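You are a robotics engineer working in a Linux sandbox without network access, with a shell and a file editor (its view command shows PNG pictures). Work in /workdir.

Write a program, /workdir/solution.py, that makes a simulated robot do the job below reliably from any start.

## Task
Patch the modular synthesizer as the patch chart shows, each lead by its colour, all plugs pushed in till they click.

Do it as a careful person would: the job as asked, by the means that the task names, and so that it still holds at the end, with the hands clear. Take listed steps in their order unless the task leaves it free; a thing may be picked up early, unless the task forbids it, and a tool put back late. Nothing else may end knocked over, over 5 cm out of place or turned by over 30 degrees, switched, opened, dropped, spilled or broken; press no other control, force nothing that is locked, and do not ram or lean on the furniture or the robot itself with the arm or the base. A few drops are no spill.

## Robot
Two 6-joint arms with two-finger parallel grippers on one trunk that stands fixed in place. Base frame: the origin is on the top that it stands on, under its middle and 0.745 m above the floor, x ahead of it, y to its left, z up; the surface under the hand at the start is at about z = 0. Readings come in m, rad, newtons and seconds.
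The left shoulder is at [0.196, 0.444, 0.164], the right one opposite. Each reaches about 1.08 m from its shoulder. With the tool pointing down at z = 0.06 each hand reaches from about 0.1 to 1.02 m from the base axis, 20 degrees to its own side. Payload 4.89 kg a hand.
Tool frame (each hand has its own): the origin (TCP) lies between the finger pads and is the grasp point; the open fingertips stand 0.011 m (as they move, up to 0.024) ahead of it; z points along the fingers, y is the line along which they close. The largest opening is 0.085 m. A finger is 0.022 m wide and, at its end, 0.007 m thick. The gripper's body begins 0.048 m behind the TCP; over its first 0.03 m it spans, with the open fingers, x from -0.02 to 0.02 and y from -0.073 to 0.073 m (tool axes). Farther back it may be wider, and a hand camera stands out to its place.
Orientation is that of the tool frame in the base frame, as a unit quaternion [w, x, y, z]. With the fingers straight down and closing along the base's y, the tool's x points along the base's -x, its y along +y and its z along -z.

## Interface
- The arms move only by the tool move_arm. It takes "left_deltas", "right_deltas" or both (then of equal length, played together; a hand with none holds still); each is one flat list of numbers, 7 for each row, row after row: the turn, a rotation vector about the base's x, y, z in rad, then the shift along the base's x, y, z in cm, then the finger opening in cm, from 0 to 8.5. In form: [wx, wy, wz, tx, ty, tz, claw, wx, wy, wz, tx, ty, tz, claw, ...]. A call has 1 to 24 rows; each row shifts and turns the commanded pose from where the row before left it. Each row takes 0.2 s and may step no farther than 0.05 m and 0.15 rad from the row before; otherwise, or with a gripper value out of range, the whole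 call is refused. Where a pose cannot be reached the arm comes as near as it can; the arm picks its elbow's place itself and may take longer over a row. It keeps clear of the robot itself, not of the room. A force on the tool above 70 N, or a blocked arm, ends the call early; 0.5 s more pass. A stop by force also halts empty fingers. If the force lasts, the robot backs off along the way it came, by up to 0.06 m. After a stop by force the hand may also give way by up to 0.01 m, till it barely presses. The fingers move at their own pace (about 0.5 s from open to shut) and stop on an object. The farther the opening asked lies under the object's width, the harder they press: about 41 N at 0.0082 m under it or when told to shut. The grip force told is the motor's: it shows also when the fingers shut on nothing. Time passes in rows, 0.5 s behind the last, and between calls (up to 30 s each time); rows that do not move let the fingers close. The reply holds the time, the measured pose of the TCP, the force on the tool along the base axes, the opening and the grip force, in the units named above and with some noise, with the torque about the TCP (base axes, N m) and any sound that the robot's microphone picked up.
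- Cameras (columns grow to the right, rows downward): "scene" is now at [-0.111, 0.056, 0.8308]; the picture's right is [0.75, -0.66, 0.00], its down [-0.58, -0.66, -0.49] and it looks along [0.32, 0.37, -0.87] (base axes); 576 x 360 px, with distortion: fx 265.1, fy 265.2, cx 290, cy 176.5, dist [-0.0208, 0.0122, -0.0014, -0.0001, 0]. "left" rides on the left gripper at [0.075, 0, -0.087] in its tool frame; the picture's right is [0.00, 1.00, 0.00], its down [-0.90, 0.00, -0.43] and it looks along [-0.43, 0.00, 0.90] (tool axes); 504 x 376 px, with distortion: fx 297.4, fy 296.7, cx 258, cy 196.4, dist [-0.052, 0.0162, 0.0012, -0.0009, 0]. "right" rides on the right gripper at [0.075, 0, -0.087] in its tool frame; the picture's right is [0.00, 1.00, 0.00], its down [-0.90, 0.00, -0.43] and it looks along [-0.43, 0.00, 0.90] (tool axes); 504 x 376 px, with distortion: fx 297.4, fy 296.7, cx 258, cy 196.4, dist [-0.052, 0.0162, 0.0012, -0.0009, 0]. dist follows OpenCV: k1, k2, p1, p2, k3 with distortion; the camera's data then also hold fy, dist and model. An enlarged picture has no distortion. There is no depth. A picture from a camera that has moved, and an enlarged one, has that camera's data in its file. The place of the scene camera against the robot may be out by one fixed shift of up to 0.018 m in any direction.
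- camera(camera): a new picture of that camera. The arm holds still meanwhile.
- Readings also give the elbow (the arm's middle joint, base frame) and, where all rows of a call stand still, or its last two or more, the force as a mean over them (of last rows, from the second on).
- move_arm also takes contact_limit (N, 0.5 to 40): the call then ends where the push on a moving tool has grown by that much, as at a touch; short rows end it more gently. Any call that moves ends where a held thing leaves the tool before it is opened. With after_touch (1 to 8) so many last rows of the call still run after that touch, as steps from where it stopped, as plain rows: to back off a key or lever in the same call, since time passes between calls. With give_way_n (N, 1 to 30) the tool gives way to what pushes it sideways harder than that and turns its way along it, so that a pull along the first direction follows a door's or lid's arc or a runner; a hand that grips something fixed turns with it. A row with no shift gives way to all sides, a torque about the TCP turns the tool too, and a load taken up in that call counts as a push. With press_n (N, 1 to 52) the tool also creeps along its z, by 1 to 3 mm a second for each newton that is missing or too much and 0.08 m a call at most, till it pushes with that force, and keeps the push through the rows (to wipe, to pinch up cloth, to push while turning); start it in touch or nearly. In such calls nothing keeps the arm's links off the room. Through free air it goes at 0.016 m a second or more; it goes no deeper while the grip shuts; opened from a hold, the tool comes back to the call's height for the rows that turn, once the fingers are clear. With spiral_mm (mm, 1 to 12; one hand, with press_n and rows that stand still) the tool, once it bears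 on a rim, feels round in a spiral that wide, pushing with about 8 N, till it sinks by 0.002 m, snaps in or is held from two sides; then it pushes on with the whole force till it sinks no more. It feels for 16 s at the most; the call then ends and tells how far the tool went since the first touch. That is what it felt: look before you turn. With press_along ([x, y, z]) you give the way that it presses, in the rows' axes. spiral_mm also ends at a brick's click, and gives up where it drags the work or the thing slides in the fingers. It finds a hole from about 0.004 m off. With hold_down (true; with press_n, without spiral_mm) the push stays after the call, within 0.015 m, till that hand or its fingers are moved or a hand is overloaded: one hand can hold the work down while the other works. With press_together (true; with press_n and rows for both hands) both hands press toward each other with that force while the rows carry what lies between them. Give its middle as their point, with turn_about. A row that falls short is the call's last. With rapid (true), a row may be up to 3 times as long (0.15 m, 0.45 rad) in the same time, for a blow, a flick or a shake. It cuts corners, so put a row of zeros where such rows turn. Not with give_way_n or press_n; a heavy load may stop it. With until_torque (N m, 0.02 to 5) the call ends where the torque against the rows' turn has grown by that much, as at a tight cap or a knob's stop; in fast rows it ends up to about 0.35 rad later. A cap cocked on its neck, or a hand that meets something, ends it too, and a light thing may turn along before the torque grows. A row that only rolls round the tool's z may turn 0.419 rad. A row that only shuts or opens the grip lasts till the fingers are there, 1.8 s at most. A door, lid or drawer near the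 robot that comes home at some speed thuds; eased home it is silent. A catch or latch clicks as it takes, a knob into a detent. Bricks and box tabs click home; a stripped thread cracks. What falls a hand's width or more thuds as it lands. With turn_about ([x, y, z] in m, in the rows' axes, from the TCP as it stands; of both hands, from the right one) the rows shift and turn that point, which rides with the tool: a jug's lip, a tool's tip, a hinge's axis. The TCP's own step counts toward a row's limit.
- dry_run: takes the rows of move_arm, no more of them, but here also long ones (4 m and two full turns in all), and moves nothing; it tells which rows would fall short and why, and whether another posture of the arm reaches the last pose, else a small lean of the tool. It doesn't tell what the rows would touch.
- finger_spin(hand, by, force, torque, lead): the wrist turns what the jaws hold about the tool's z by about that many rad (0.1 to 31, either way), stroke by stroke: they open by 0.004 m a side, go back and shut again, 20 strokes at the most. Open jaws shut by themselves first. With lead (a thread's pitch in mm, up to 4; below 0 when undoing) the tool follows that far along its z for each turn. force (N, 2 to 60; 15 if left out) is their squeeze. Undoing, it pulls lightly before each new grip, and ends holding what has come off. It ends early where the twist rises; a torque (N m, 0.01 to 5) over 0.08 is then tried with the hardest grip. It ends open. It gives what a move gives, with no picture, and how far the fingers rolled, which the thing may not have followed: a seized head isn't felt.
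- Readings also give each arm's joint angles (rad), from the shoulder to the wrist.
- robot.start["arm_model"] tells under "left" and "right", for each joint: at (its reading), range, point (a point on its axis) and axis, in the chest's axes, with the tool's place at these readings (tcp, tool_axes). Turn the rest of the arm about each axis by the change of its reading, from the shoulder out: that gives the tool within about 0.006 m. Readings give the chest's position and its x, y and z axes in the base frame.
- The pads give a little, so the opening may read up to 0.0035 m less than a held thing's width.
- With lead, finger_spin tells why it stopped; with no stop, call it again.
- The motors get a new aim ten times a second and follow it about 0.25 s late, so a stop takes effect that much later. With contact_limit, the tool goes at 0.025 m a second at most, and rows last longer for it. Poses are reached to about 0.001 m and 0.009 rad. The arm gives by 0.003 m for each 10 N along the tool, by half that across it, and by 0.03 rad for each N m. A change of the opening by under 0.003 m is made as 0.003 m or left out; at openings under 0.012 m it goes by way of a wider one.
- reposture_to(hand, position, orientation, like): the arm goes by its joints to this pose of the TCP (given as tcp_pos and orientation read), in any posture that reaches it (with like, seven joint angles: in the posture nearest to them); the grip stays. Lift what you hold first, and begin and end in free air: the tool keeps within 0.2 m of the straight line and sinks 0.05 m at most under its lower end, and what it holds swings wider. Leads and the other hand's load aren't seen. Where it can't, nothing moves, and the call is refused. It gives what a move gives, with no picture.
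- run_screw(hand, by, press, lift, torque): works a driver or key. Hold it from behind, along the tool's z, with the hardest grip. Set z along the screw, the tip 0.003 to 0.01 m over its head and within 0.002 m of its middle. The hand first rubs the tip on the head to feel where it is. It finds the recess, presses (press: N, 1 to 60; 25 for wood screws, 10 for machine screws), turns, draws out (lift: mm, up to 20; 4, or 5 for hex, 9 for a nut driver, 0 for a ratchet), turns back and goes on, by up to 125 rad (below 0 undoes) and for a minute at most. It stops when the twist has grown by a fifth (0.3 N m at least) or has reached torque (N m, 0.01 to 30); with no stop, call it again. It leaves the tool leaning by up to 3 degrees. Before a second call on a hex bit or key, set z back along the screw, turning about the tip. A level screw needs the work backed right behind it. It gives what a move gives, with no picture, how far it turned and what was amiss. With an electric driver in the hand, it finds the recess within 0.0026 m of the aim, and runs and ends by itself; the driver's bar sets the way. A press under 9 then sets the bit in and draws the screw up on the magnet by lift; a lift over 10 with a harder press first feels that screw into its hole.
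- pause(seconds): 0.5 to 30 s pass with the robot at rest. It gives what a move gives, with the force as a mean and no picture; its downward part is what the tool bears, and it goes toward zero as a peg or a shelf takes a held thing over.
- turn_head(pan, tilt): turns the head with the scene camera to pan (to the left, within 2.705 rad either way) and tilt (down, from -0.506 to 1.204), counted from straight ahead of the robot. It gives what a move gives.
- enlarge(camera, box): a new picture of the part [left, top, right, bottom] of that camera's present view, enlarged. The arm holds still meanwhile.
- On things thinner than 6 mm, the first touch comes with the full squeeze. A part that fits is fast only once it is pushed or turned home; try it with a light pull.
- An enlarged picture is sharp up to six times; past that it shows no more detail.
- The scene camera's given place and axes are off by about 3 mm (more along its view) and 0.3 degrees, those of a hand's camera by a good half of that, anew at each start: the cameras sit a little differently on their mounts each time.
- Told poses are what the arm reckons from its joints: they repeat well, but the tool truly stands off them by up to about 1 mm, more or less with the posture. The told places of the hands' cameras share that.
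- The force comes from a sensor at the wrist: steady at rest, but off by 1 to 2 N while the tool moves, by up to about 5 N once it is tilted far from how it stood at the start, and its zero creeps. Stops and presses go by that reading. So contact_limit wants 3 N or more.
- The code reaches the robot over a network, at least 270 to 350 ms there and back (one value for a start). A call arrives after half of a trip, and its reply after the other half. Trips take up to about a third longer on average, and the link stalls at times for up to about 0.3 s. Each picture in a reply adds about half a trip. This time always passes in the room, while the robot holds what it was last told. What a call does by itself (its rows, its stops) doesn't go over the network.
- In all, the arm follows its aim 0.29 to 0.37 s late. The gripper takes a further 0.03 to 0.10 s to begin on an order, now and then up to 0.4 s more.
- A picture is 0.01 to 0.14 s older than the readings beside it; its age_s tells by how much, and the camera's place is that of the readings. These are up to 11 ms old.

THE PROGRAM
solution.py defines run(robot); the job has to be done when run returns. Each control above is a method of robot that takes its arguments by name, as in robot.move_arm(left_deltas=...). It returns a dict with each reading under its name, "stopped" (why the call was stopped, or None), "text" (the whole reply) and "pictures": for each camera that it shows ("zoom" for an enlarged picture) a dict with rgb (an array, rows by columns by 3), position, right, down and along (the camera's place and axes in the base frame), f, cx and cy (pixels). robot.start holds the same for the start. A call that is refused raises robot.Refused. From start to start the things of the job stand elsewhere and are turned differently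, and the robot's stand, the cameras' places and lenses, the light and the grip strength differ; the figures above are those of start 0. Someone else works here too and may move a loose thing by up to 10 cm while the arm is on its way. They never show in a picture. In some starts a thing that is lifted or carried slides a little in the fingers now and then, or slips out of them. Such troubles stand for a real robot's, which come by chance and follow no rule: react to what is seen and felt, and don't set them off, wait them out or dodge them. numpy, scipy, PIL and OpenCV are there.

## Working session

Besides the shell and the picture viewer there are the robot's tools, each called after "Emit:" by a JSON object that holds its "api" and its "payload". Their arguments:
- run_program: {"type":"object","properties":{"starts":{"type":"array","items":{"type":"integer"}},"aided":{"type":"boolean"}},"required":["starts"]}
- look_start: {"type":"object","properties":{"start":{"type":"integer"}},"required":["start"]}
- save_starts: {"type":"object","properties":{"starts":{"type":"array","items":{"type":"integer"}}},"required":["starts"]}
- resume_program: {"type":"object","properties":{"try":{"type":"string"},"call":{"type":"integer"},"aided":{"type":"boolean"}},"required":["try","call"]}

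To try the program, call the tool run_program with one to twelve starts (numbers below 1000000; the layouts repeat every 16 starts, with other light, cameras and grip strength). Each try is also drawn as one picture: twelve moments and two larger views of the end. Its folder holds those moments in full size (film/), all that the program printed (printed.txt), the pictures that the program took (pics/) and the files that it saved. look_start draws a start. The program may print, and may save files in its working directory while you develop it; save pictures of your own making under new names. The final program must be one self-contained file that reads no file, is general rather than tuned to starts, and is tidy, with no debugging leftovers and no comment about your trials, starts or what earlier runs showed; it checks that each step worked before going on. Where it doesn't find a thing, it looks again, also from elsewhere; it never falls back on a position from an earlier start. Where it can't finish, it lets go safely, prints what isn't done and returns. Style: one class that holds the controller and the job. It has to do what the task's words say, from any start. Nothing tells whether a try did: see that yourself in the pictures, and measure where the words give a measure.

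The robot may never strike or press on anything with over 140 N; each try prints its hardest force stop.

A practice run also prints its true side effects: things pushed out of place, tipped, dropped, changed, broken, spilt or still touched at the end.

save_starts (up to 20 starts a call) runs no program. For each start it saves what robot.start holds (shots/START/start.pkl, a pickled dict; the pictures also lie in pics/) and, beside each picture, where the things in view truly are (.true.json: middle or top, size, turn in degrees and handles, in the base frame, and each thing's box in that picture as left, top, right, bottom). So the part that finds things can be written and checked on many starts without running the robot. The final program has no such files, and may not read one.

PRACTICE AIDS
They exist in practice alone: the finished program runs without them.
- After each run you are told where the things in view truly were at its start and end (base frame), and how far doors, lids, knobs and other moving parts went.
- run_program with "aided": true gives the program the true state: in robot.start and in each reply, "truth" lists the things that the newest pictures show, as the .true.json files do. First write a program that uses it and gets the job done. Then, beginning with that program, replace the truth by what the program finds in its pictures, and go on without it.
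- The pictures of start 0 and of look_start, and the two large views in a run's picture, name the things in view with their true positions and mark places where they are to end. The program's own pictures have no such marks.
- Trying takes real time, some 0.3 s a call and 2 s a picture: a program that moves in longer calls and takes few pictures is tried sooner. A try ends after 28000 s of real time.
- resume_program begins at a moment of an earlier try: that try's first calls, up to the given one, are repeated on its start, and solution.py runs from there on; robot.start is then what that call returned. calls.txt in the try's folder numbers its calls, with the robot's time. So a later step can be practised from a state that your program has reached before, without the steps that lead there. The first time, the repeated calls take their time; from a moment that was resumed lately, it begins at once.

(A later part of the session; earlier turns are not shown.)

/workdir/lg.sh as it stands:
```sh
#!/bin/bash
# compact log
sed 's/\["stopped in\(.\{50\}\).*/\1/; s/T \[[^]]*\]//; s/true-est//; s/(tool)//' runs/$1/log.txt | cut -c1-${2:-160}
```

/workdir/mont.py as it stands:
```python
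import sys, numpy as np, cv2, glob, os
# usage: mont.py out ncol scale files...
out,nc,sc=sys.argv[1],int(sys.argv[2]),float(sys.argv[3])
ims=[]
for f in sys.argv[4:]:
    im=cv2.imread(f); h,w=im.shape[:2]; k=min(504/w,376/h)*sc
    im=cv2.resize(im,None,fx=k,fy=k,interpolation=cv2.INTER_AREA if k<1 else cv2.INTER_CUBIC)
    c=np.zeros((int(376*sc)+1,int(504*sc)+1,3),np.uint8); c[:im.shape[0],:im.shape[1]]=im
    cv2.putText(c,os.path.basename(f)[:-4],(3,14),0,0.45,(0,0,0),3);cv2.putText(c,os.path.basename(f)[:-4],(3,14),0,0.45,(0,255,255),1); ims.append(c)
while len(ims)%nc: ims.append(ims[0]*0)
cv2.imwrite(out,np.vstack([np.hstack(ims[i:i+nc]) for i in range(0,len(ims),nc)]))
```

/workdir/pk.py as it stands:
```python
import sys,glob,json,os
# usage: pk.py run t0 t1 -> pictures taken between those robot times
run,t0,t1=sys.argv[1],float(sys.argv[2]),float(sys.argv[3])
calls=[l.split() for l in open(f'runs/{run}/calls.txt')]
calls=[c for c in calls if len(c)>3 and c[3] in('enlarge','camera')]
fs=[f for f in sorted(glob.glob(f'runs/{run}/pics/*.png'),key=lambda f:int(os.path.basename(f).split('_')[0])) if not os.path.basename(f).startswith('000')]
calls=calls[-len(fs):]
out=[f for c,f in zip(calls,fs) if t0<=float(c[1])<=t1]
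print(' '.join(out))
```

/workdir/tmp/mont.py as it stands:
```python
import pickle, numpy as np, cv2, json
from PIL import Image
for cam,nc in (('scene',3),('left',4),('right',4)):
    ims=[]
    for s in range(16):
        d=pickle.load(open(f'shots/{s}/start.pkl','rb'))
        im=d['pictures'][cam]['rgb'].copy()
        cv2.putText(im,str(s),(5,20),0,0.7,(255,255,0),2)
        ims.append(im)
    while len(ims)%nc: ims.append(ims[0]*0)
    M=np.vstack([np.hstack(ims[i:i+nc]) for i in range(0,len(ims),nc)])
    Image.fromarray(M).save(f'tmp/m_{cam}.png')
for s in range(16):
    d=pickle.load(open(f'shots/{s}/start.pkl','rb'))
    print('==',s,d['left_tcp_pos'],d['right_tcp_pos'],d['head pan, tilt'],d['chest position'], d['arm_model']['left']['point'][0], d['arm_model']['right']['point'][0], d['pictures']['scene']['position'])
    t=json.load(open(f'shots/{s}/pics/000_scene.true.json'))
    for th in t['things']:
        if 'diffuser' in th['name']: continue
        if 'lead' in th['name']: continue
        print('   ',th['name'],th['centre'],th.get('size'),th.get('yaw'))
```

```bash
cd /workdir && for s in 16 18 24 31; do grep -h inspected runs/022_start$s/log.txt | sed "s/('true-est', //; s/'tilt'.*//" | cut -c1-110; echo; done; grep -h "pressed 4" runs/022_start*/log.txt | sed 's/.*F \[//; s/\].*//' | cut -d, -f3 | sort -n | tr '\n' ' '; grep -c "took seated" runs/022_start*/log.txt
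```

```text
[887] inspected 0 [[-0.4, 0.77], [-0.6, 0.78]] [0.6, -0.2, 0.0], 
[887] inspected 3 [[0.6, 0.59], [0.2, 0.73]] [0.9, -0.2, 0.0], 
[887] inspected 1 [[-0.0, 0.37], [-0.7, 0.76]] [0.9, -0.5, 0.0], 
[887] inspected 4 [[-0.0, 0.3], [0.3, 0.48]] [0.2, 0.5, 0.0], 
[891] inspected 0 [[-0.3, 0.77], [-0.5, 0.76], [-0.2, 0.88]] [0.6, -0.3, -0.0], 
[891] inspected 3 [[0.7, 0.59], [0.1, 0.7], [0.9, 0.78]] [0.9, -0.3, -0.0], 
[891] inspected 1 [[0.1, 0.37], [-0.6, 0.74], [-0.2, 0.43]] [0.9, -0.6, -0.0], 
[891] inspected 4 [[0.2, 0.3], [0.2, 0.48], [-4.2, 0.65]] [0.2, 0.4, -0.0], 
[897] inspected 0 [[-0.2, 0.76], [-0.3, 0.76], [-0.3, 0.88], [-0.8, 0.71]] [0.6, -0.3, 0.0], 
[897] inspected 3 [[0.8, 0.57], [0.2, 0.69], [0.8, 0.8], [-0.3, 0.65]] [0.9, -0.3, 0.0], 
[897] inspected 1 [[0.2, 0.37], [-0.4, 0.73], [-0.2, 0.44], [-1.0, 0.8]] [1.0, -0.7, 0.0], 
[897] inspected 4 [[0.3, 0.29], [0.2, 0.48], [-4.2, 0.65], [-0.3, 0.73]] [0.2, 0.4, 0.0], 
[906] inspected 6 [[-0.2, 0.71], [-0.8, 0.37]] [-0.3, -2.1, 0.0], 
[906] inspected 9 [[1.4, 0.61], [0.2, 0.51]] [0.3, -2.1, 0.0], 
[906] inspected 10 [[1.3, 0.59], [-0.1, 0.6]] [0.8, -1.6, 0.0], 
[906] inspected 7 [[-1.7, 0.4], [-1.7, 0.74]] [0.2, -1.6, 0.0], 
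[909] inspected 6 [[-0.3, 0.69], [-0.9, 0.38], [-13.0, 0.5]] [-0.2, -2.0, -0.0], 
[909] inspected 9 [[1.2, 0.57], [0.3, 0.53], [-5.9, 0.45]] [0.4, -2.1, -0.0], 
[909] inspected 10 [[1.2, 0.57], [-0.0, 0.61], [-2.3, 0.32]] [0.9, -1.5, -0.0], 
[909] inspected 7 [[-1.9, 0.39], [-1.6, 0.75], [-2.1, 0.78]] [0.3, -1.5, -0.0], 
[914] inspected 6 [[-0.5, 0.69], [-1.1, 0.37], [-12.8, 0.48], [-0.1, 0.78]] [-0.1, -1.9, 0.0], 
[914] inspected 9 [[0.9, 0.6], [-0.0, 0.54], [-6.0, 0.44], [-7.4, 0.38]] [0.4, -1.9, 0.0], 
[914] inspected 10 [[0.8, 0.58], [-0.3, 0.62], [-2.2, 0.33], [-0.5, 0.63]] [0.8, -1.3, 0.0], 
[914] inspected 7 [[-2.1, 0.39], [-1.7, 0.75], [-1.9, 0.79], [-0.8, 0.7]] [0.3, -1.3, 0.0], 
[919] inspected 6 [[-0.5, 0.66], [-1.0, 0.37], [-12.7, 0.49], [-0.1, 0.76], [-0.4, 0.64]] [-0.1, -1.9, 0.0], 
[919] inspected 9 [[1.0, 0.57], [0.2, 0.54], [-5.8, 0.45], [-7.5, 0.38], [0.4, 0.71]] [0.5, -2.0, 0.0], 
[919] inspected 10 [[0.9, 0.57], [-0.1, 0.62], [-2.1, 0.33], [-0.5, 0.6], [0.4, 0.77]] [0.9, -1.4, 0.0], 
[919] inspected 7 [[-2.1, 0.37], [-1.6, 0.74], [-1.9, 0.79], [-0.8, 0.68], [-1.0, 0.4]] [0.4, -1.4, 0.0], 
[956] inspected 0 [[-0.6, 0.78], [-0.1, 0.77]] [0.8, -0.2, 0.0], 
[956] inspected 3 [[0.2, 0.62], [0.7, 0.7]] [1.0, -0.2, 0.0], 
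[956] inspected 1 [[-0.7, 0.4], [-0.3, 0.72]] [1.0, -0.5, 0.0], 
[956] inspected 4 [[-0.5, 0.25], [-0.1, 0.49]] [0.2, 0.5, 0.0], 
[960] inspected 0 [[-0.8, 0.79], [-0.5, 0.81], [-0.7, 0.84]] [0.7, -0.0, 0.0], 
[960] inspected 3 [[-0.1, 0.63], [0.5, 0.76], [0.2, 0.81]] [0.9, 0.0, 0.0], 
[960] inspected 1 [[-1.0, 0.4], [-0.5, 0.78], [-0.9, 0.43]] [1.0, -0.3, 0.0], 
[960] inspected 4 [[-0.8, 0.25], [-0.0, 0.47], [-4.6, 0.56]] [0.2, 0.7, 0.0], 
[966] inspected 0 [[-0.6, 0.78], [-0.1, 0.78], [-1.1, 0.81], [-1.5, 0.7]] [0.7, -0.2, 0.0], 
[966] inspected 3 [[0.2, 0.62], [0.6, 0.71], [-0.0, 0.82], [-1.3, 0.65]] [1.0, -0.2, 0.0], 
[966] inspected 1 [[-0.7, 0.4], [-0.3, 0.73], [-1.3, 0.42], [-1.8, 0.78]] [1.0, -0.5, 0.0], 
[966] inspected 4 [[-0.5, 0.25], [-0.0, 0.49], [-4.9, 0.53], [-1.2, 0.71]] [0.3, 0.5, 0.0], 
[974] inspected 6 [[-0.9, 0.76], [-0.9, 0.36]] [0.0, -1.9, 0.0], 
[974] inspected 9 [[1.0, 0.72], [0.6, 0.55]] [0.4, -1.9, 0.0], 
[974] inspected 10 [[0.3, 0.7], [-0.1, 0.57]] [0.8, -1.3, 0.0], 
[974] inspected 7 [[-1.4, 0.61], [-1.3, 0.79]] [0.4, -1.3, 0.0], 

[851] inspected 0 [[0.1, 0.53], [-0.5, 0.81]] [1.4, -0.5, 0.0], 
[851] inspected 3 [[0.7, 0.56], [0.1, 0.8]] [1.3, 0.5, 0.0], 
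[851] inspected 1 [[0.3, 0.49], [-0.6, 0.82]] [1.3, -0.2, 0.0], 
[851] inspected 4 [[1.4, 0.62], [0.1, 0.4]] [1.2, 0.8, 0.0], 
[855] inspected 0 [[-0.2, 0.51], [-0.7, 0.84], [-2.1, 0.81]] [1.5, -0.2, 0.0], 
[855] inspected 3 [[-0.5, 0.52], [0.3, 0.86], [-1.3, 0.85]] [1.5, 0.7, 0.0], 
[855] inspected 1 [[0.2, 0.47], [-0.6, 0.85], [-1.9, 0.6]] [1.4, 0.0, 0.0], 
[855] inspected 4 [[1.1, 0.55], [0.3, 0.44], [-11.9, 0.35]] [1.4, 1.0, 0.0], 
[861] inspected 0 [[-0.1, 0.53], [-0.6, 0.84], [-2.4, 0.81], [-1.2, 0.73]] [1.4, -0.3, 0.0], 
[861] inspected 3 [[0.4, 0.53], [0.2, 0.84], [-1.5, 0.86], [-1.4, 0.72]] [1.4, 0.6, 0.0], 
[861] inspected 1 [[0.2, 0.48], [-0.6, 0.85], [-2.2, 0.6], [-10.1, 0.2]] [1.4, -0.1, 0.0], 
[861] inspected 4 [[1.3, 0.58], [0.2, 0.42], [-12.1, 0.35], [-1.4, 0.74]] [1.3, 0.9, 0.0], 
[869] inspected 6 [[0.1, 0.68], [-5.9, 0.42]] [-0.4, -0.4, 0.0], 
[869] inspected 9 [[-1.7, 0.44], [-9.5, 0.55]] [0.4, -0.4, 0.0], 
[869] inspected 10 [[-0.2, 0.78], [-1.1, 0.84]] [0.3, -0.1, 0.0], 
[869] inspected 7 [[-0.5, 0.76], [-1.2, 0.81]] [0.4, -0.1, 0.0], 
[873] inspected 6 [[0.2, 0.66], [-5.8, 0.43], [-2.7, 0.61]] [-0.4, -0.4, 0.0], 
[873] inspected 9 [[-1.9, 0.46], [-9.2, 0.56], [-0.4, 0.42]] [0.5, -0.4, 0.0], 
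[873] inspected 10 [[0.1, 0.73], [-0.8, 0.84], [-2.0, 0.22]] [0.4, -0.2, 0.0], 
[873] inspected 7 [[-0.5, 0.73], [-1.0, 0.81], [0.1, 0.51]] [0.5, -0.1, 0.0], 
[878] inspected 6 [[0.1, 0.67], [-5.8, 0.43], [-2.4, 0.6], [-0.3, 0.41]] [-0.4, -0.4, 0.0], 
[878] inspected 9 [[-2.0, 0.44], [-9.4, 0.56], [-0.2, 0.41], [-2.5, 0.66]] [0.5, -0.4, 0.0], 
[878] inspected 10 [[-0.3, 0.77], [-1.1, 0.83], [-2.1, 0.22], [-1.0, 0.77]] [0.3, -0.1, 0.0], 
[878] inspected 7 [[-0.6, 0.75], [-1.2, 0.82], [0.2, 0.53], [-0.9, 0.78]] [0.5, -0.1, 0.0], 
[883] inspected 6 [[0.2, 0.66], [-5.7, 0.43], [-2.6, 0.62], [-0.2, 0.4], [-0.8, 0.5]] [-0.3, -0.4, 0.0], 
[883] inspected 9 [[-1.9, 0.46], [-9.3, 0.56], [-0.4, 0.42], [-2.5, 0.67], [-10.1, 0.42]] [0.5, -0.4, 0.0], 
[883] inspected 10 [[-0.1, 0.75], [-0.9, 0.83], [-2.0, 0.21], [-1.1, 0.75], [-0.8, 0.83]] [0.4, -0.1, 0.0], 
[883] inspected 7 [[-0.6, 0.73], [-1.1, 0.82], [0.2, 0.51], [-0.9, 0.77], [-0.7, 0.77]] [0.5, -0.1, 0.0], 

[839] inspected 0 [[-0.2, 0.73], [-0.3, 0.84]] [0.7, -0.3, 0.0], 
[839] inspected 3 [[0.6, 0.69], [0.3, 0.81]] [0.5, -0.1, 0.0], 
[839] inspected 1 [[-0.2, 0.73], [-0.1, 0.5]] [0.1, -0.4, 0.0], 
[839] inspected 4 [[0.6, 0.71], [-0.0, 0.82]] [0.8, -0.2, 0.0], 
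[846] inspected 6 [[-0.3, 0.79], [-1.1, 0.7]] [0.3, -0.3, 0.0], 
[846] inspected 9 [[-0.1, 0.85], [-0.0, 0.85]] [0.0, -0.1, 0.0], 
[846] inspected 10 [[0.3, 0.78], [-0.4, 0.86]] [0.4, -0.2, 0.0], 
[846] inspected 7 [[-0.7, 0.36], [-0.5, 0.82]] [0.7, -0.4, 0.0], 

[974] inspected 0 [[-0.5, 0.7], [-0.7, 0.79]] [1.0, -0.2, 0.0], 
[974] inspected 3 [[-0.0, 0.66], [-0.2, 0.83]] [1.0, -0.2, 0.0], 
[974] inspected 1 [[-2.6, 0.26], [-0.4, 0.65]] [1.0, -0.4, 0.0], 
[974] inspected 4 [[0.1, 0.63], [-0.3, 0.83]] [2.0, -0.5, 0.0], 
[978] inspected 0 [[-1.4, 0.77], [-1.7, 0.86], [-0.8, 0.81]] [0.7, 0.4, -0.0], 
[978] inspected 3 [[-1.7, 0.78], [-1.5, 0.82], [-0.0, 0.81]] [0.5, 0.4, -0.0], 
[978] inspected 1 [[-2.9, 0.27], [-1.5, 0.69], [-1.2, 0.34]] [0.5, 0.2, -0.0], 
[978] inspected 4 [[-2.0, 0.79], [-1.0, 0.73], [-0.8, 0.68]] [1.3, 0.1, -0.0], 
[983] inspected 0 [[-1.4, 0.77], [-1.8, 0.85], [-0.9, 0.82], [-14.0, 0.25]] [0.6, 0.4, 0.0], 
[983] inspected 3 [[-1.6, 0.78], [-1.5, 0.83], [-0.1, 0.81], [-0.4, 0.7]] [0.5, 0.3, 0.0], 
[983] inspected 1 [[-2.9, 0.27], [-1.5, 0.69], [-1.3, 0.34], [-0.6, 0.68]] [0.5, 0.1, 0.0], 
[983] inspected 4 [[-1.8, 0.79], [-1.0, 0.75], [-0.8, 0.67], [-1.1, 0.76]] [1.4, 0.1, 0.0], 
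[988] inspected 0 [[-1.2, 0.77], [-1.6, 0.84], [-1.0, 0.79], [-14.0, 0.24], [-0.6, 0.79]] [0.6, 0.3, 0.0], 
[988] inspected 3 [[-1.5, 0.78], [-1.4, 0.86], [-0.1, 0.8], [-0.2, 0.66], [-0.3, 0.83]] [0.5, 0.3, 0.0], 
[988] inspected 1 [[-2.7, 0.27], [-1.4, 0.7], [-1.4, 0.34], [-0.4, 0.66], [-0.7, 0.56]] [0.5, 0.0, 0.0], 
[988] inspected 4 [[-1.6, 0.79], [-1.1, 0.78], [-0.9, 0.67], [-1.1, 0.72], [-0.2, 0.86]] [1.4, -0.0, 0.0], 
[996] inspected 6 [[-0.9, 0.77], [-0.9, 0.82]] [0.5, -0.6, 0.0], 
[996] inspected 9 [[-1.3, 0.3], [-0.0, 0.46]] [1.4, 0.4, 0.0], 
[996] inspected 10 [[-1.2, 0.79], [-0.7, 0.83]] [1.3, 0.1, 0.0], 
[996] inspected 7 [[-1.4, 0.7], [-1.3, 0.22]] [1.4, 0.2, 0.0], 
[999] inspected 6 [[-1.1, 0.77], [-1.0, 0.84], [-1.2, 0.75]] [0.5, -0.5, 0.0], 
[999] inspected 9 [[-1.5, 0.29], [-0.0, 0.5], [-0.5, 0.73]] [1.4, 0.5, 0.0], 
[999] inspected 10 [[-1.5, 0.79], [-0.7, 0.81], [-1.0, 0.39]] [1.3, 0.2, 0.0], 
[999] inspected 7 [[-1.6, 0.7], [-1.1, 0.23], [-13.8, 0.38]] [1.4, 0.3, 0.0], 

 1.6  1.7  1.8  2.1  2.3  2.4  3.0  3.0  3.0  3.2  3.4  3.6  3.7  3.8  3.9  4.0  4.0  4.0  4.1  4.1  4.1  4.2  4.2  4.2  4.3  4.4  4.4  4.4  4.4  4.5  4.5  4.6  4.6  4.7  4.8  4.8  4.8  4.9  4.9  4.9  4.9  5.0  5.0  5.0  5.2  5.2  5.2  5.4  5.5  5.5  5.9  11.0  39.1  42.0 runs/022_start16/log.txt:1
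runs/022_start17/log.txt:0
runs/022_start18/log.txt:0
runs/022_start19/log.txt:1
runs/022_start24/log.txt:0
runs/022_start26/log.txt:0
runs/022_start28/log.txt:0
runs/022_start31/log.txt:0
```

Emit:
{"api": "resume_program", "payload": {"try": "022_start28", "call": 423, "aided": true}}

```text
start 28: the program ran to its end; ended at 1172 s after 267 calls; force stops 0; side effects: none; picture: runs/025_start28/film.png
truly, at the start (base frame, m): red synthesizer lead middle [0.135, 0.597, 0.003]; red jack plug middle [0.09, 0.682, 0.006], turned 11.0 degrees; red jack plug middle [0.14, 0.695, 0.006], turned -164.0 degrees; yellow synthesizer lead middle [0.344, 0.621, 0.003]; yellow jack plug middle [0.294, 0.704, 0.006], turned -164.0 degrees; yellow jack plug middle [0.344, 0.718, 0.006], turned -163.0 degrees; blue synthesizer lead middle [0.226, 0.233, 0.002]; blue jack plug middle [0.2, 0.154, 0.006], turned -180.0 degrees; blue jack plug middle [0.251, 0.153, 0.006], turned 179.0 degrees; green synthesizer lead middle [0.316, 0.109, 0.003]; green jack plug middle [0.251, 0.037, 0.006], turned -27.0 degrees; green jack plug middle [0.297, 0.014, 0.006], turned 154.0 degrees; longest diffuser block middle [0.315, -0.125, 0.048], turned -90.0 degrees; long diffuser block middle [0.24, -0.125, 0.037], turned -90.0 degrees; medium diffuser block middle [0.39, -0.2, 0.026], turned -90.0 degrees; medium diffuser block middle [0.315, -0.2, 0.026], turned -90.0 degrees
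truly, at the end (base frame, m): red synthesizer lead middle [0.219, 0.479, 0.079]; red jack plug middle [0.261, 0.468, 0.066], turned -138.0 degrees; red jack plug middle [0.229, 0.538, 0.066], turned -143.0 degrees; yellow synthesizer lead middle [0.257, 0.453, 0.118]; yellow jack plug middle [0.225, 0.494, 0.066], turned 152.0 degrees; yellow jack plug middle [0.292, 0.399, 0.066], turned 126.0 degrees; blue synthesizer lead middle [0.283, 0.351, 0.079]; blue jack plug middle [0.256, 0.425, 0.066], turned -25.0 degrees; blue jack plug middle [0.323, 0.33, 0.066], turned -73.0 degrees; green synthesizer lead middle [0.323, 0.107, 0.003]; green jack plug middle [0.251, 0.036, 0.006], turned -33.0 degrees; green jack plug middle [0.3, 0.017, 0.006], turned -32.0 degrees; modular synthesizer middle [0.287, 0.418, 0.034], turned -66.0 degrees; patch chart middle [0.547, 0.432, 0.133], turned -81.0 degrees; long diffuser block middle [0.39, -0.275, 0.037], turned -90.0 degrees; longest diffuser block middle [0.315, -0.125, 0.048], turned -90.0 degrees
Setback: the left arm finds no pose that will do.
Setback: the fingers missed the blue plug.
Setback: the right hand missed the blue plug's pin.
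```

```bash
cd /workdir; ./lg.sh 025_start28 150 | grep -v -E "legend|panel|vise \[|regripped"; grep -h -B8 -A3 -E "pressed 4 .*F \[[^]]*, (39.1|42.0)\]" runs/022_start*/log.txt | sed 's/T \[[^]]*\]//' | cut -c1-200 | grep -E "press|took"; python3 mont.py tmp/m.png 5 0.7 $(python3 pk.py 025_start28 733 1100 | tr ' ' '\n' | grep zoom | head -40)
```

```text
[725] ===== blue 4
[737] spotted [(0.67, [0.383, 0.239, 0.006])]
[744] measured 0.8125 [0.3791 0.2423 0.0059] [-0.2103 -0.9776 -0.0032] ('', [-0.4, -0.0, 0.1], 'tilt', 90, 90)
[749] pick 0.013 [106.  -5.] 0.0005 False 0.9129 [-0.0019  0.1297  0.0024]
[757] gripped [0.3829 0.248  0.0303] F [2.3, -0.5, 5.0]  gap 0.0119 43.2 []
[767] held 1.4 0.9057 ('', [0.4, 0.5, 2.9], 'tilt', 107, 99)
[779] in vise 0.7733 [-0.4403 -1.815   3.0169] [ 3.042   0.0031 -0.    ] ('', [-0.6, 4.2, -3.7], 'tilt', 106, 98)
[786] held -5.5 0.7046 ('', [-3.3, 0.0, -3.7], 'tilt', 105, 98)
[792] TROUBLE the left arm finds no pose that will do
[800] put down [0.4226 0.1682 0.0345] [ 0.0225 -0.2826  0.0345]
[812] ===== blue 4
[819] spotted [(0.87, [0.4, 0.186, 0.006])]
[826] measured 0.875 [0.3987 0.1866 0.0051] [ 0.4297 -0.8748 -0.2239] ('', [-1.9, 4.8, 1.4], 'tilt', 72, 77)
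[826] aside [0.4432 0.3194 0.2565 0.1863]
[832] pick 0.054 [90. 15.] 0.008 True 0.9301 [-1.6463  2.9738  0.0935]
[840] gripped [0.3739 0.233  0.0323] F [-0.5, 0.2, 1.7]  gap 0.0 34.2 []
[840] TROUBLE the fingers missed the blue plug
[850] ===== blue 4
[857] spotted [(0.88, [0.437, 0.228, 0.006])]
[865] measured 0.8838 [0.435  0.2286 0.0057] [ 0.791  -0.6118  0.004 ] ('', [-2.3, 2.7, 0.3], 'tilt', 90, 90)
[865] aside [0.2913 0.1788 0.1147 0.0233]
[875] pick 0.042 [98.  0.] 0.0025 True 0.875 [-1.5977  1.686   0.0186]
[882] gripped [0.4033 0.2545 0.0278] F [-0.7, -0.9, 2.6]  gap 0.0073 42.1 []
[890] put down [0.4062 0.1699 0.0335] [ 0.0086 -0.2746  0.0335]
[896] spotted [(0.73, [0.36, 0.165, 0.006])]
[902] measured 0.9375 [0.362  0.1676 0.0053] [ 0.1699 -0.9854 -0.0036] ('', [-0.1, 1.6, 0.6], 'tilt', 90, 90)
[906] pick 0.013 [82.  0.] 0.0025 True 0.932 [-0.4987  0.9783 -0.0069]
[914] gripped [0.359  0.1846 0.0271] F [-0.2, -0.3, 0.2]  gap 0.0116 39.5 []
[926] held -0.2 0.7111 ('', [1.0, -0.1, -1.9], 'tilt', 102, 110)
[937] in vise 0.875 [ 0.0411 -0.4526 -0.4317] [-0.2178  0.0328  0.    ] ('', [-0.4, -1.1, -0.5], 'tilt', 111, 111)
[943] held 0.8 0.9402 ('', [0.1, 0.5, 1.0], 'tilt', 111, 111)
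[954] side -24.0
[957] held -12.8 0.53 ('', [-1.0, -0.5, 0.5], 'tilt', 1, 0)
[970] held 9.3 0.2384 ('', [5.3, 0.5, 12.6], 'tilt', 98, 98)
[976] TROUBLE the right hand missed the blue plug's pin
[993] put down [0.4237 0.1646 0.039 ] [ 0.0215 -0.2862  0.039 ]
[1005] ===== blue 4
[1012] spotted [(0.66, [0.381, 0.238, 0.006]), (0.54, [0.374, 0.327, 0.061])]
[1018] measured 0.9958 [0.3744 0.206  0.006 ] [-0.153  -0.8959 -0.4172] ('', [-0.1, 0.1, 0.4], 'tilt', 66, 65)
[1018] aside [0.1462 0.2566 0.173  0.1438]
[1024] pick 0.008 [66. -5.] 0.0046 True 0.9104 [ 0.1844  0.5296 -0.0134]
[1031] gripped [0.3782 0.2133 0.0294] F [-0.2, -0.1, 1.0]  gap 0.0116 42.9 []
[1039] put down [0.4091 0.147  0.0379] [ 0.0018 -0.2965  0.0379]
[1045] spotted [(0.68, [0.4, 0.191, 0.006])]
[1052] measured 0.9688 [0.4036 0.1908 0.0092] [ 0.1011 -0.9773 -0.1861] ('', [-0.5, 0.4, -0.2], 'tilt', 79, 79)
[1056] pick 0.013 [82.  0.] 0.008 True 0.885 [-0.0165  0.0862  0.0108]
[1064] gripped [0.4029 0.2021 0.0286] F [0.2, 0.3, 2.9]  gap 0.0116 40.1 []
[1075] held -2.1 0.7328 ('', [-3.7, -0.1, 3.6], 'tilt', 130, 110)
[1086] in vise 0.7553 [ 4.4951 -0.9419 -3.1344] [ 6.0906  0.0021 -0.    ] ('', [-1.6, -3.0, -4.8], 'tilt', 108, 109)
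[1093] held -2.2 0.7529 ('', [-3.0, 0.1, 3.2], 'tilt', 108, 109)
[1104] side -18.0
[1106] held -8.4 0.4571 ('', [-3.1, -0.3, 4.8], 'tilt', 2, 0)
[1120] held 8.2 0.8193 ('', [0.8, 0.3, 12.4], 'tilt', 97, 99)
[1133] in vise 1.0 [-0.6812 -0.2549  2.2004] [-0.5157  0.026  -0.    ] ('', [-0.8, -1.6, -0.7], 'tilt', 99, 99)
[1140] held 0.7 0.8089 ('', [0.4, 0.3, 1.4], 'tilt', 99, 99)
[1151] side -36.0
[1154] held -0.2 0.465 ('', [-1.1, -0.5, 1.2], 'tilt', 1, 0)
[1156] hover [0.2561 0.4241 0.055 ] ('', [-1.1, 0.9, -1.0], 'tilt', 1, 0)
[1159] entered [0.2624 0.4198 0.098 ] F [0.5, 0.5, 2.0]  gap 0.0116 42.7  row 11 (left hand): the force on the tool changed
[1161] pressed 20 {} [0.2629 0.4198 0.0943] F [-4.2, -1.4, 18.1]  gap 0.0116 42.7 []
[1163] pressed 30 {} [0.263  0.4197 0.0901] F [-6.3, -5.1, 28.1]  gap 0.0116 43.0 ['heard: snap']
[1166] pressed 4 {} [0.2626 0.4199 0.0902] F [-1.2, -2.8, 4.1]  gap 0.0116 43.0 []
```

View /workdir/tmp/m.png

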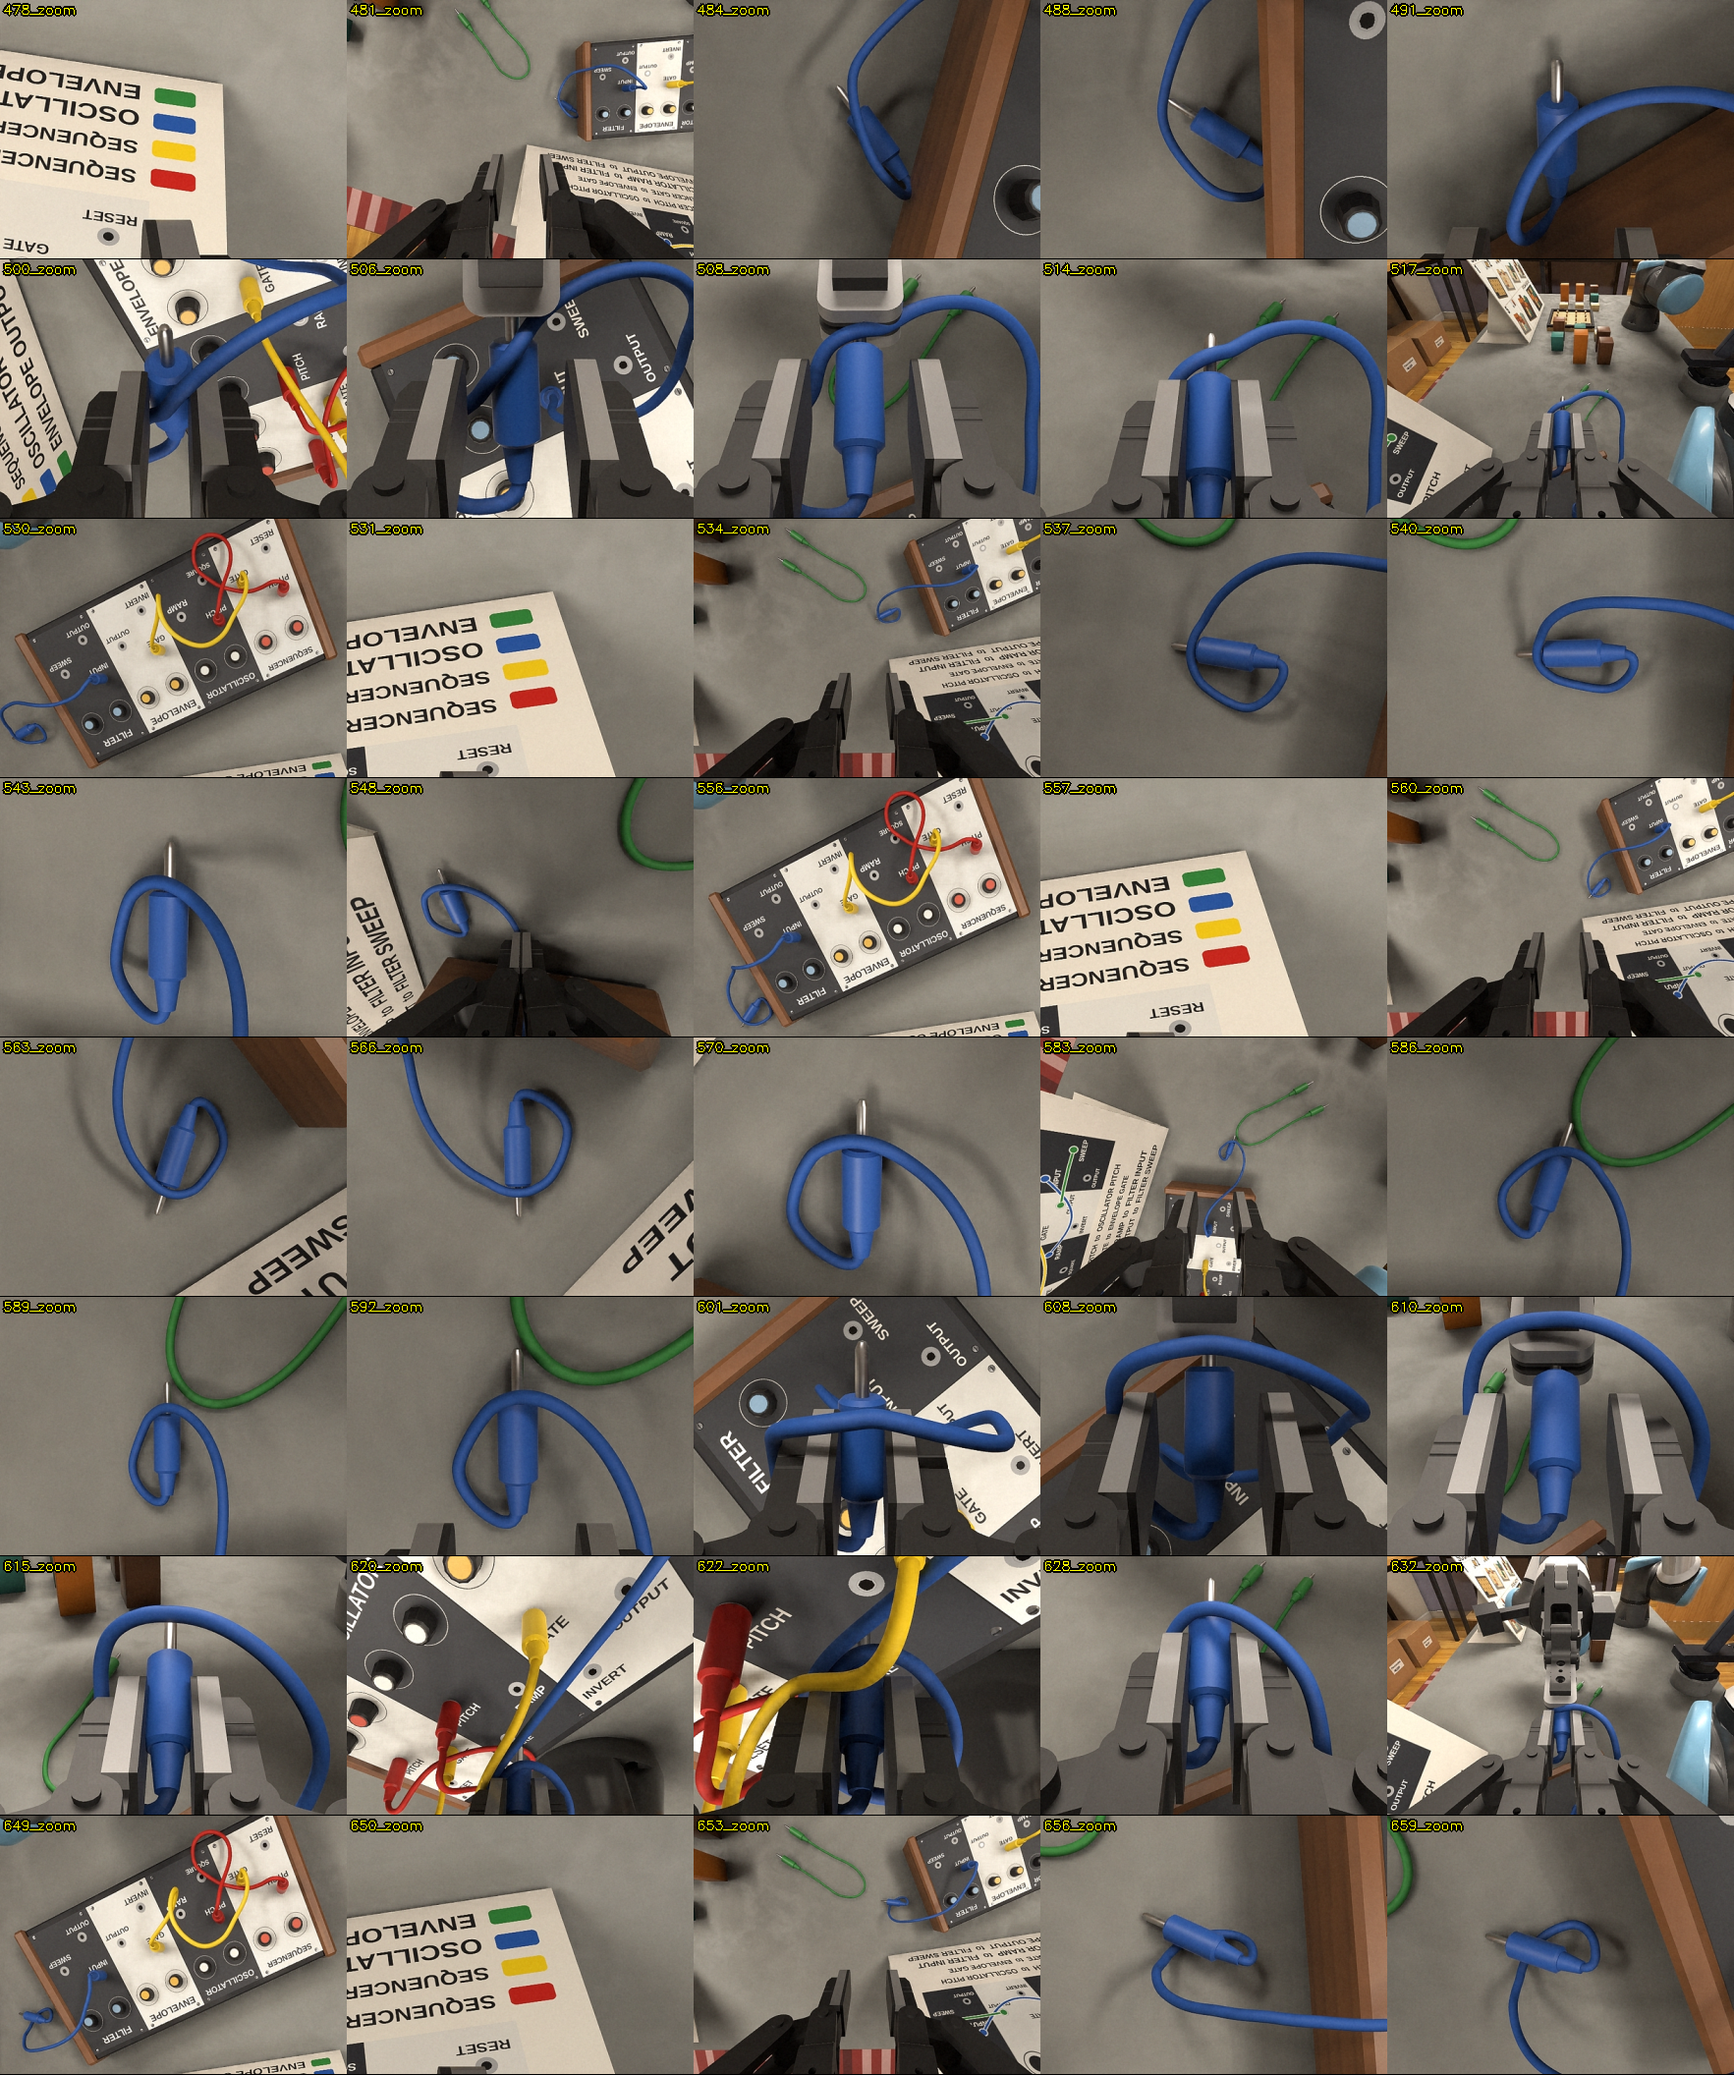

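```bash
cd /workdir && for s in 16 17 18 19 24 26 28 31; do echo -n "$s: "; awk '/=====/{c=$3 $4} /panel/{if(c!=l){gsub(/[\[\]]/," "); printf "%s(%.0f %.0f %.0f) ", c,$3,$4,$5; l=c}}' runs/022_start$s/log.txt; echo; done; grep -h -E "pressed 4 .*F \[[^]]*, (39.1|42.0)\]" runs/022_start*/log.txt | cut -c1-100; python3 mont.py tmp/m.png 4 0.8 $(python3 pk.py 022_start28 488 660 | tr ' ' '\n' | grep zoom | sed -n '1,4p;8,10p;14p;20,24p')
```

```text
16: red0(265 413 -177) red3(266 412 -177) yellow1(265 413 -177) yellow6(265 413 -177) blue9(266 413 -177) blue4(265 413 -176) green10(265 413 -176) green7(265 413 -175) 
17: red0(288 407 -16) red3(288 407 -17) yellow1(288 407 -17) yellow6(288 408 -16) 
18: red0(278 429 -74) red3(278 429 -75) yellow1(278 429 -74) yellow6(278 430 -74) blue9(278 430 -74) blue4(278 430 -75) green10(278 429 -75) green7(278 430 -75) 
19: red0(286 423 153) red3(286 423 152) yellow1(286 423 152) yellow6(286 423 152) blue9(286 423 152) blue4(286 423 152) 
24: red0(314 431 -9) red3(314 431 -10) yellow1(314 431 -8) yellow6(314 431 -10) blue9(314 431 -9) blue4(314 431 -10) green10(314 431 -10) green7(314 431 -10) 
26: red0(264 485 1) red3(264 485 1) yellow1(264 485 1) yellow6(264 485 1) blue9(264 485 0) blue4(264 486 2) 
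28: red0(266 420 293) red3(266 420 293) yellow1(266 420 293) yellow6(266 420 293) blue9(266 420 293) blue4(286 418 421) 
31: red0(306 400 80) red3(307 401 80) yellow1(306 400 79) yellow6(306 401 80) blue9(306 401 80) blue4(306 400 80) green10(306 401 79) green7(306 401 80) 
```

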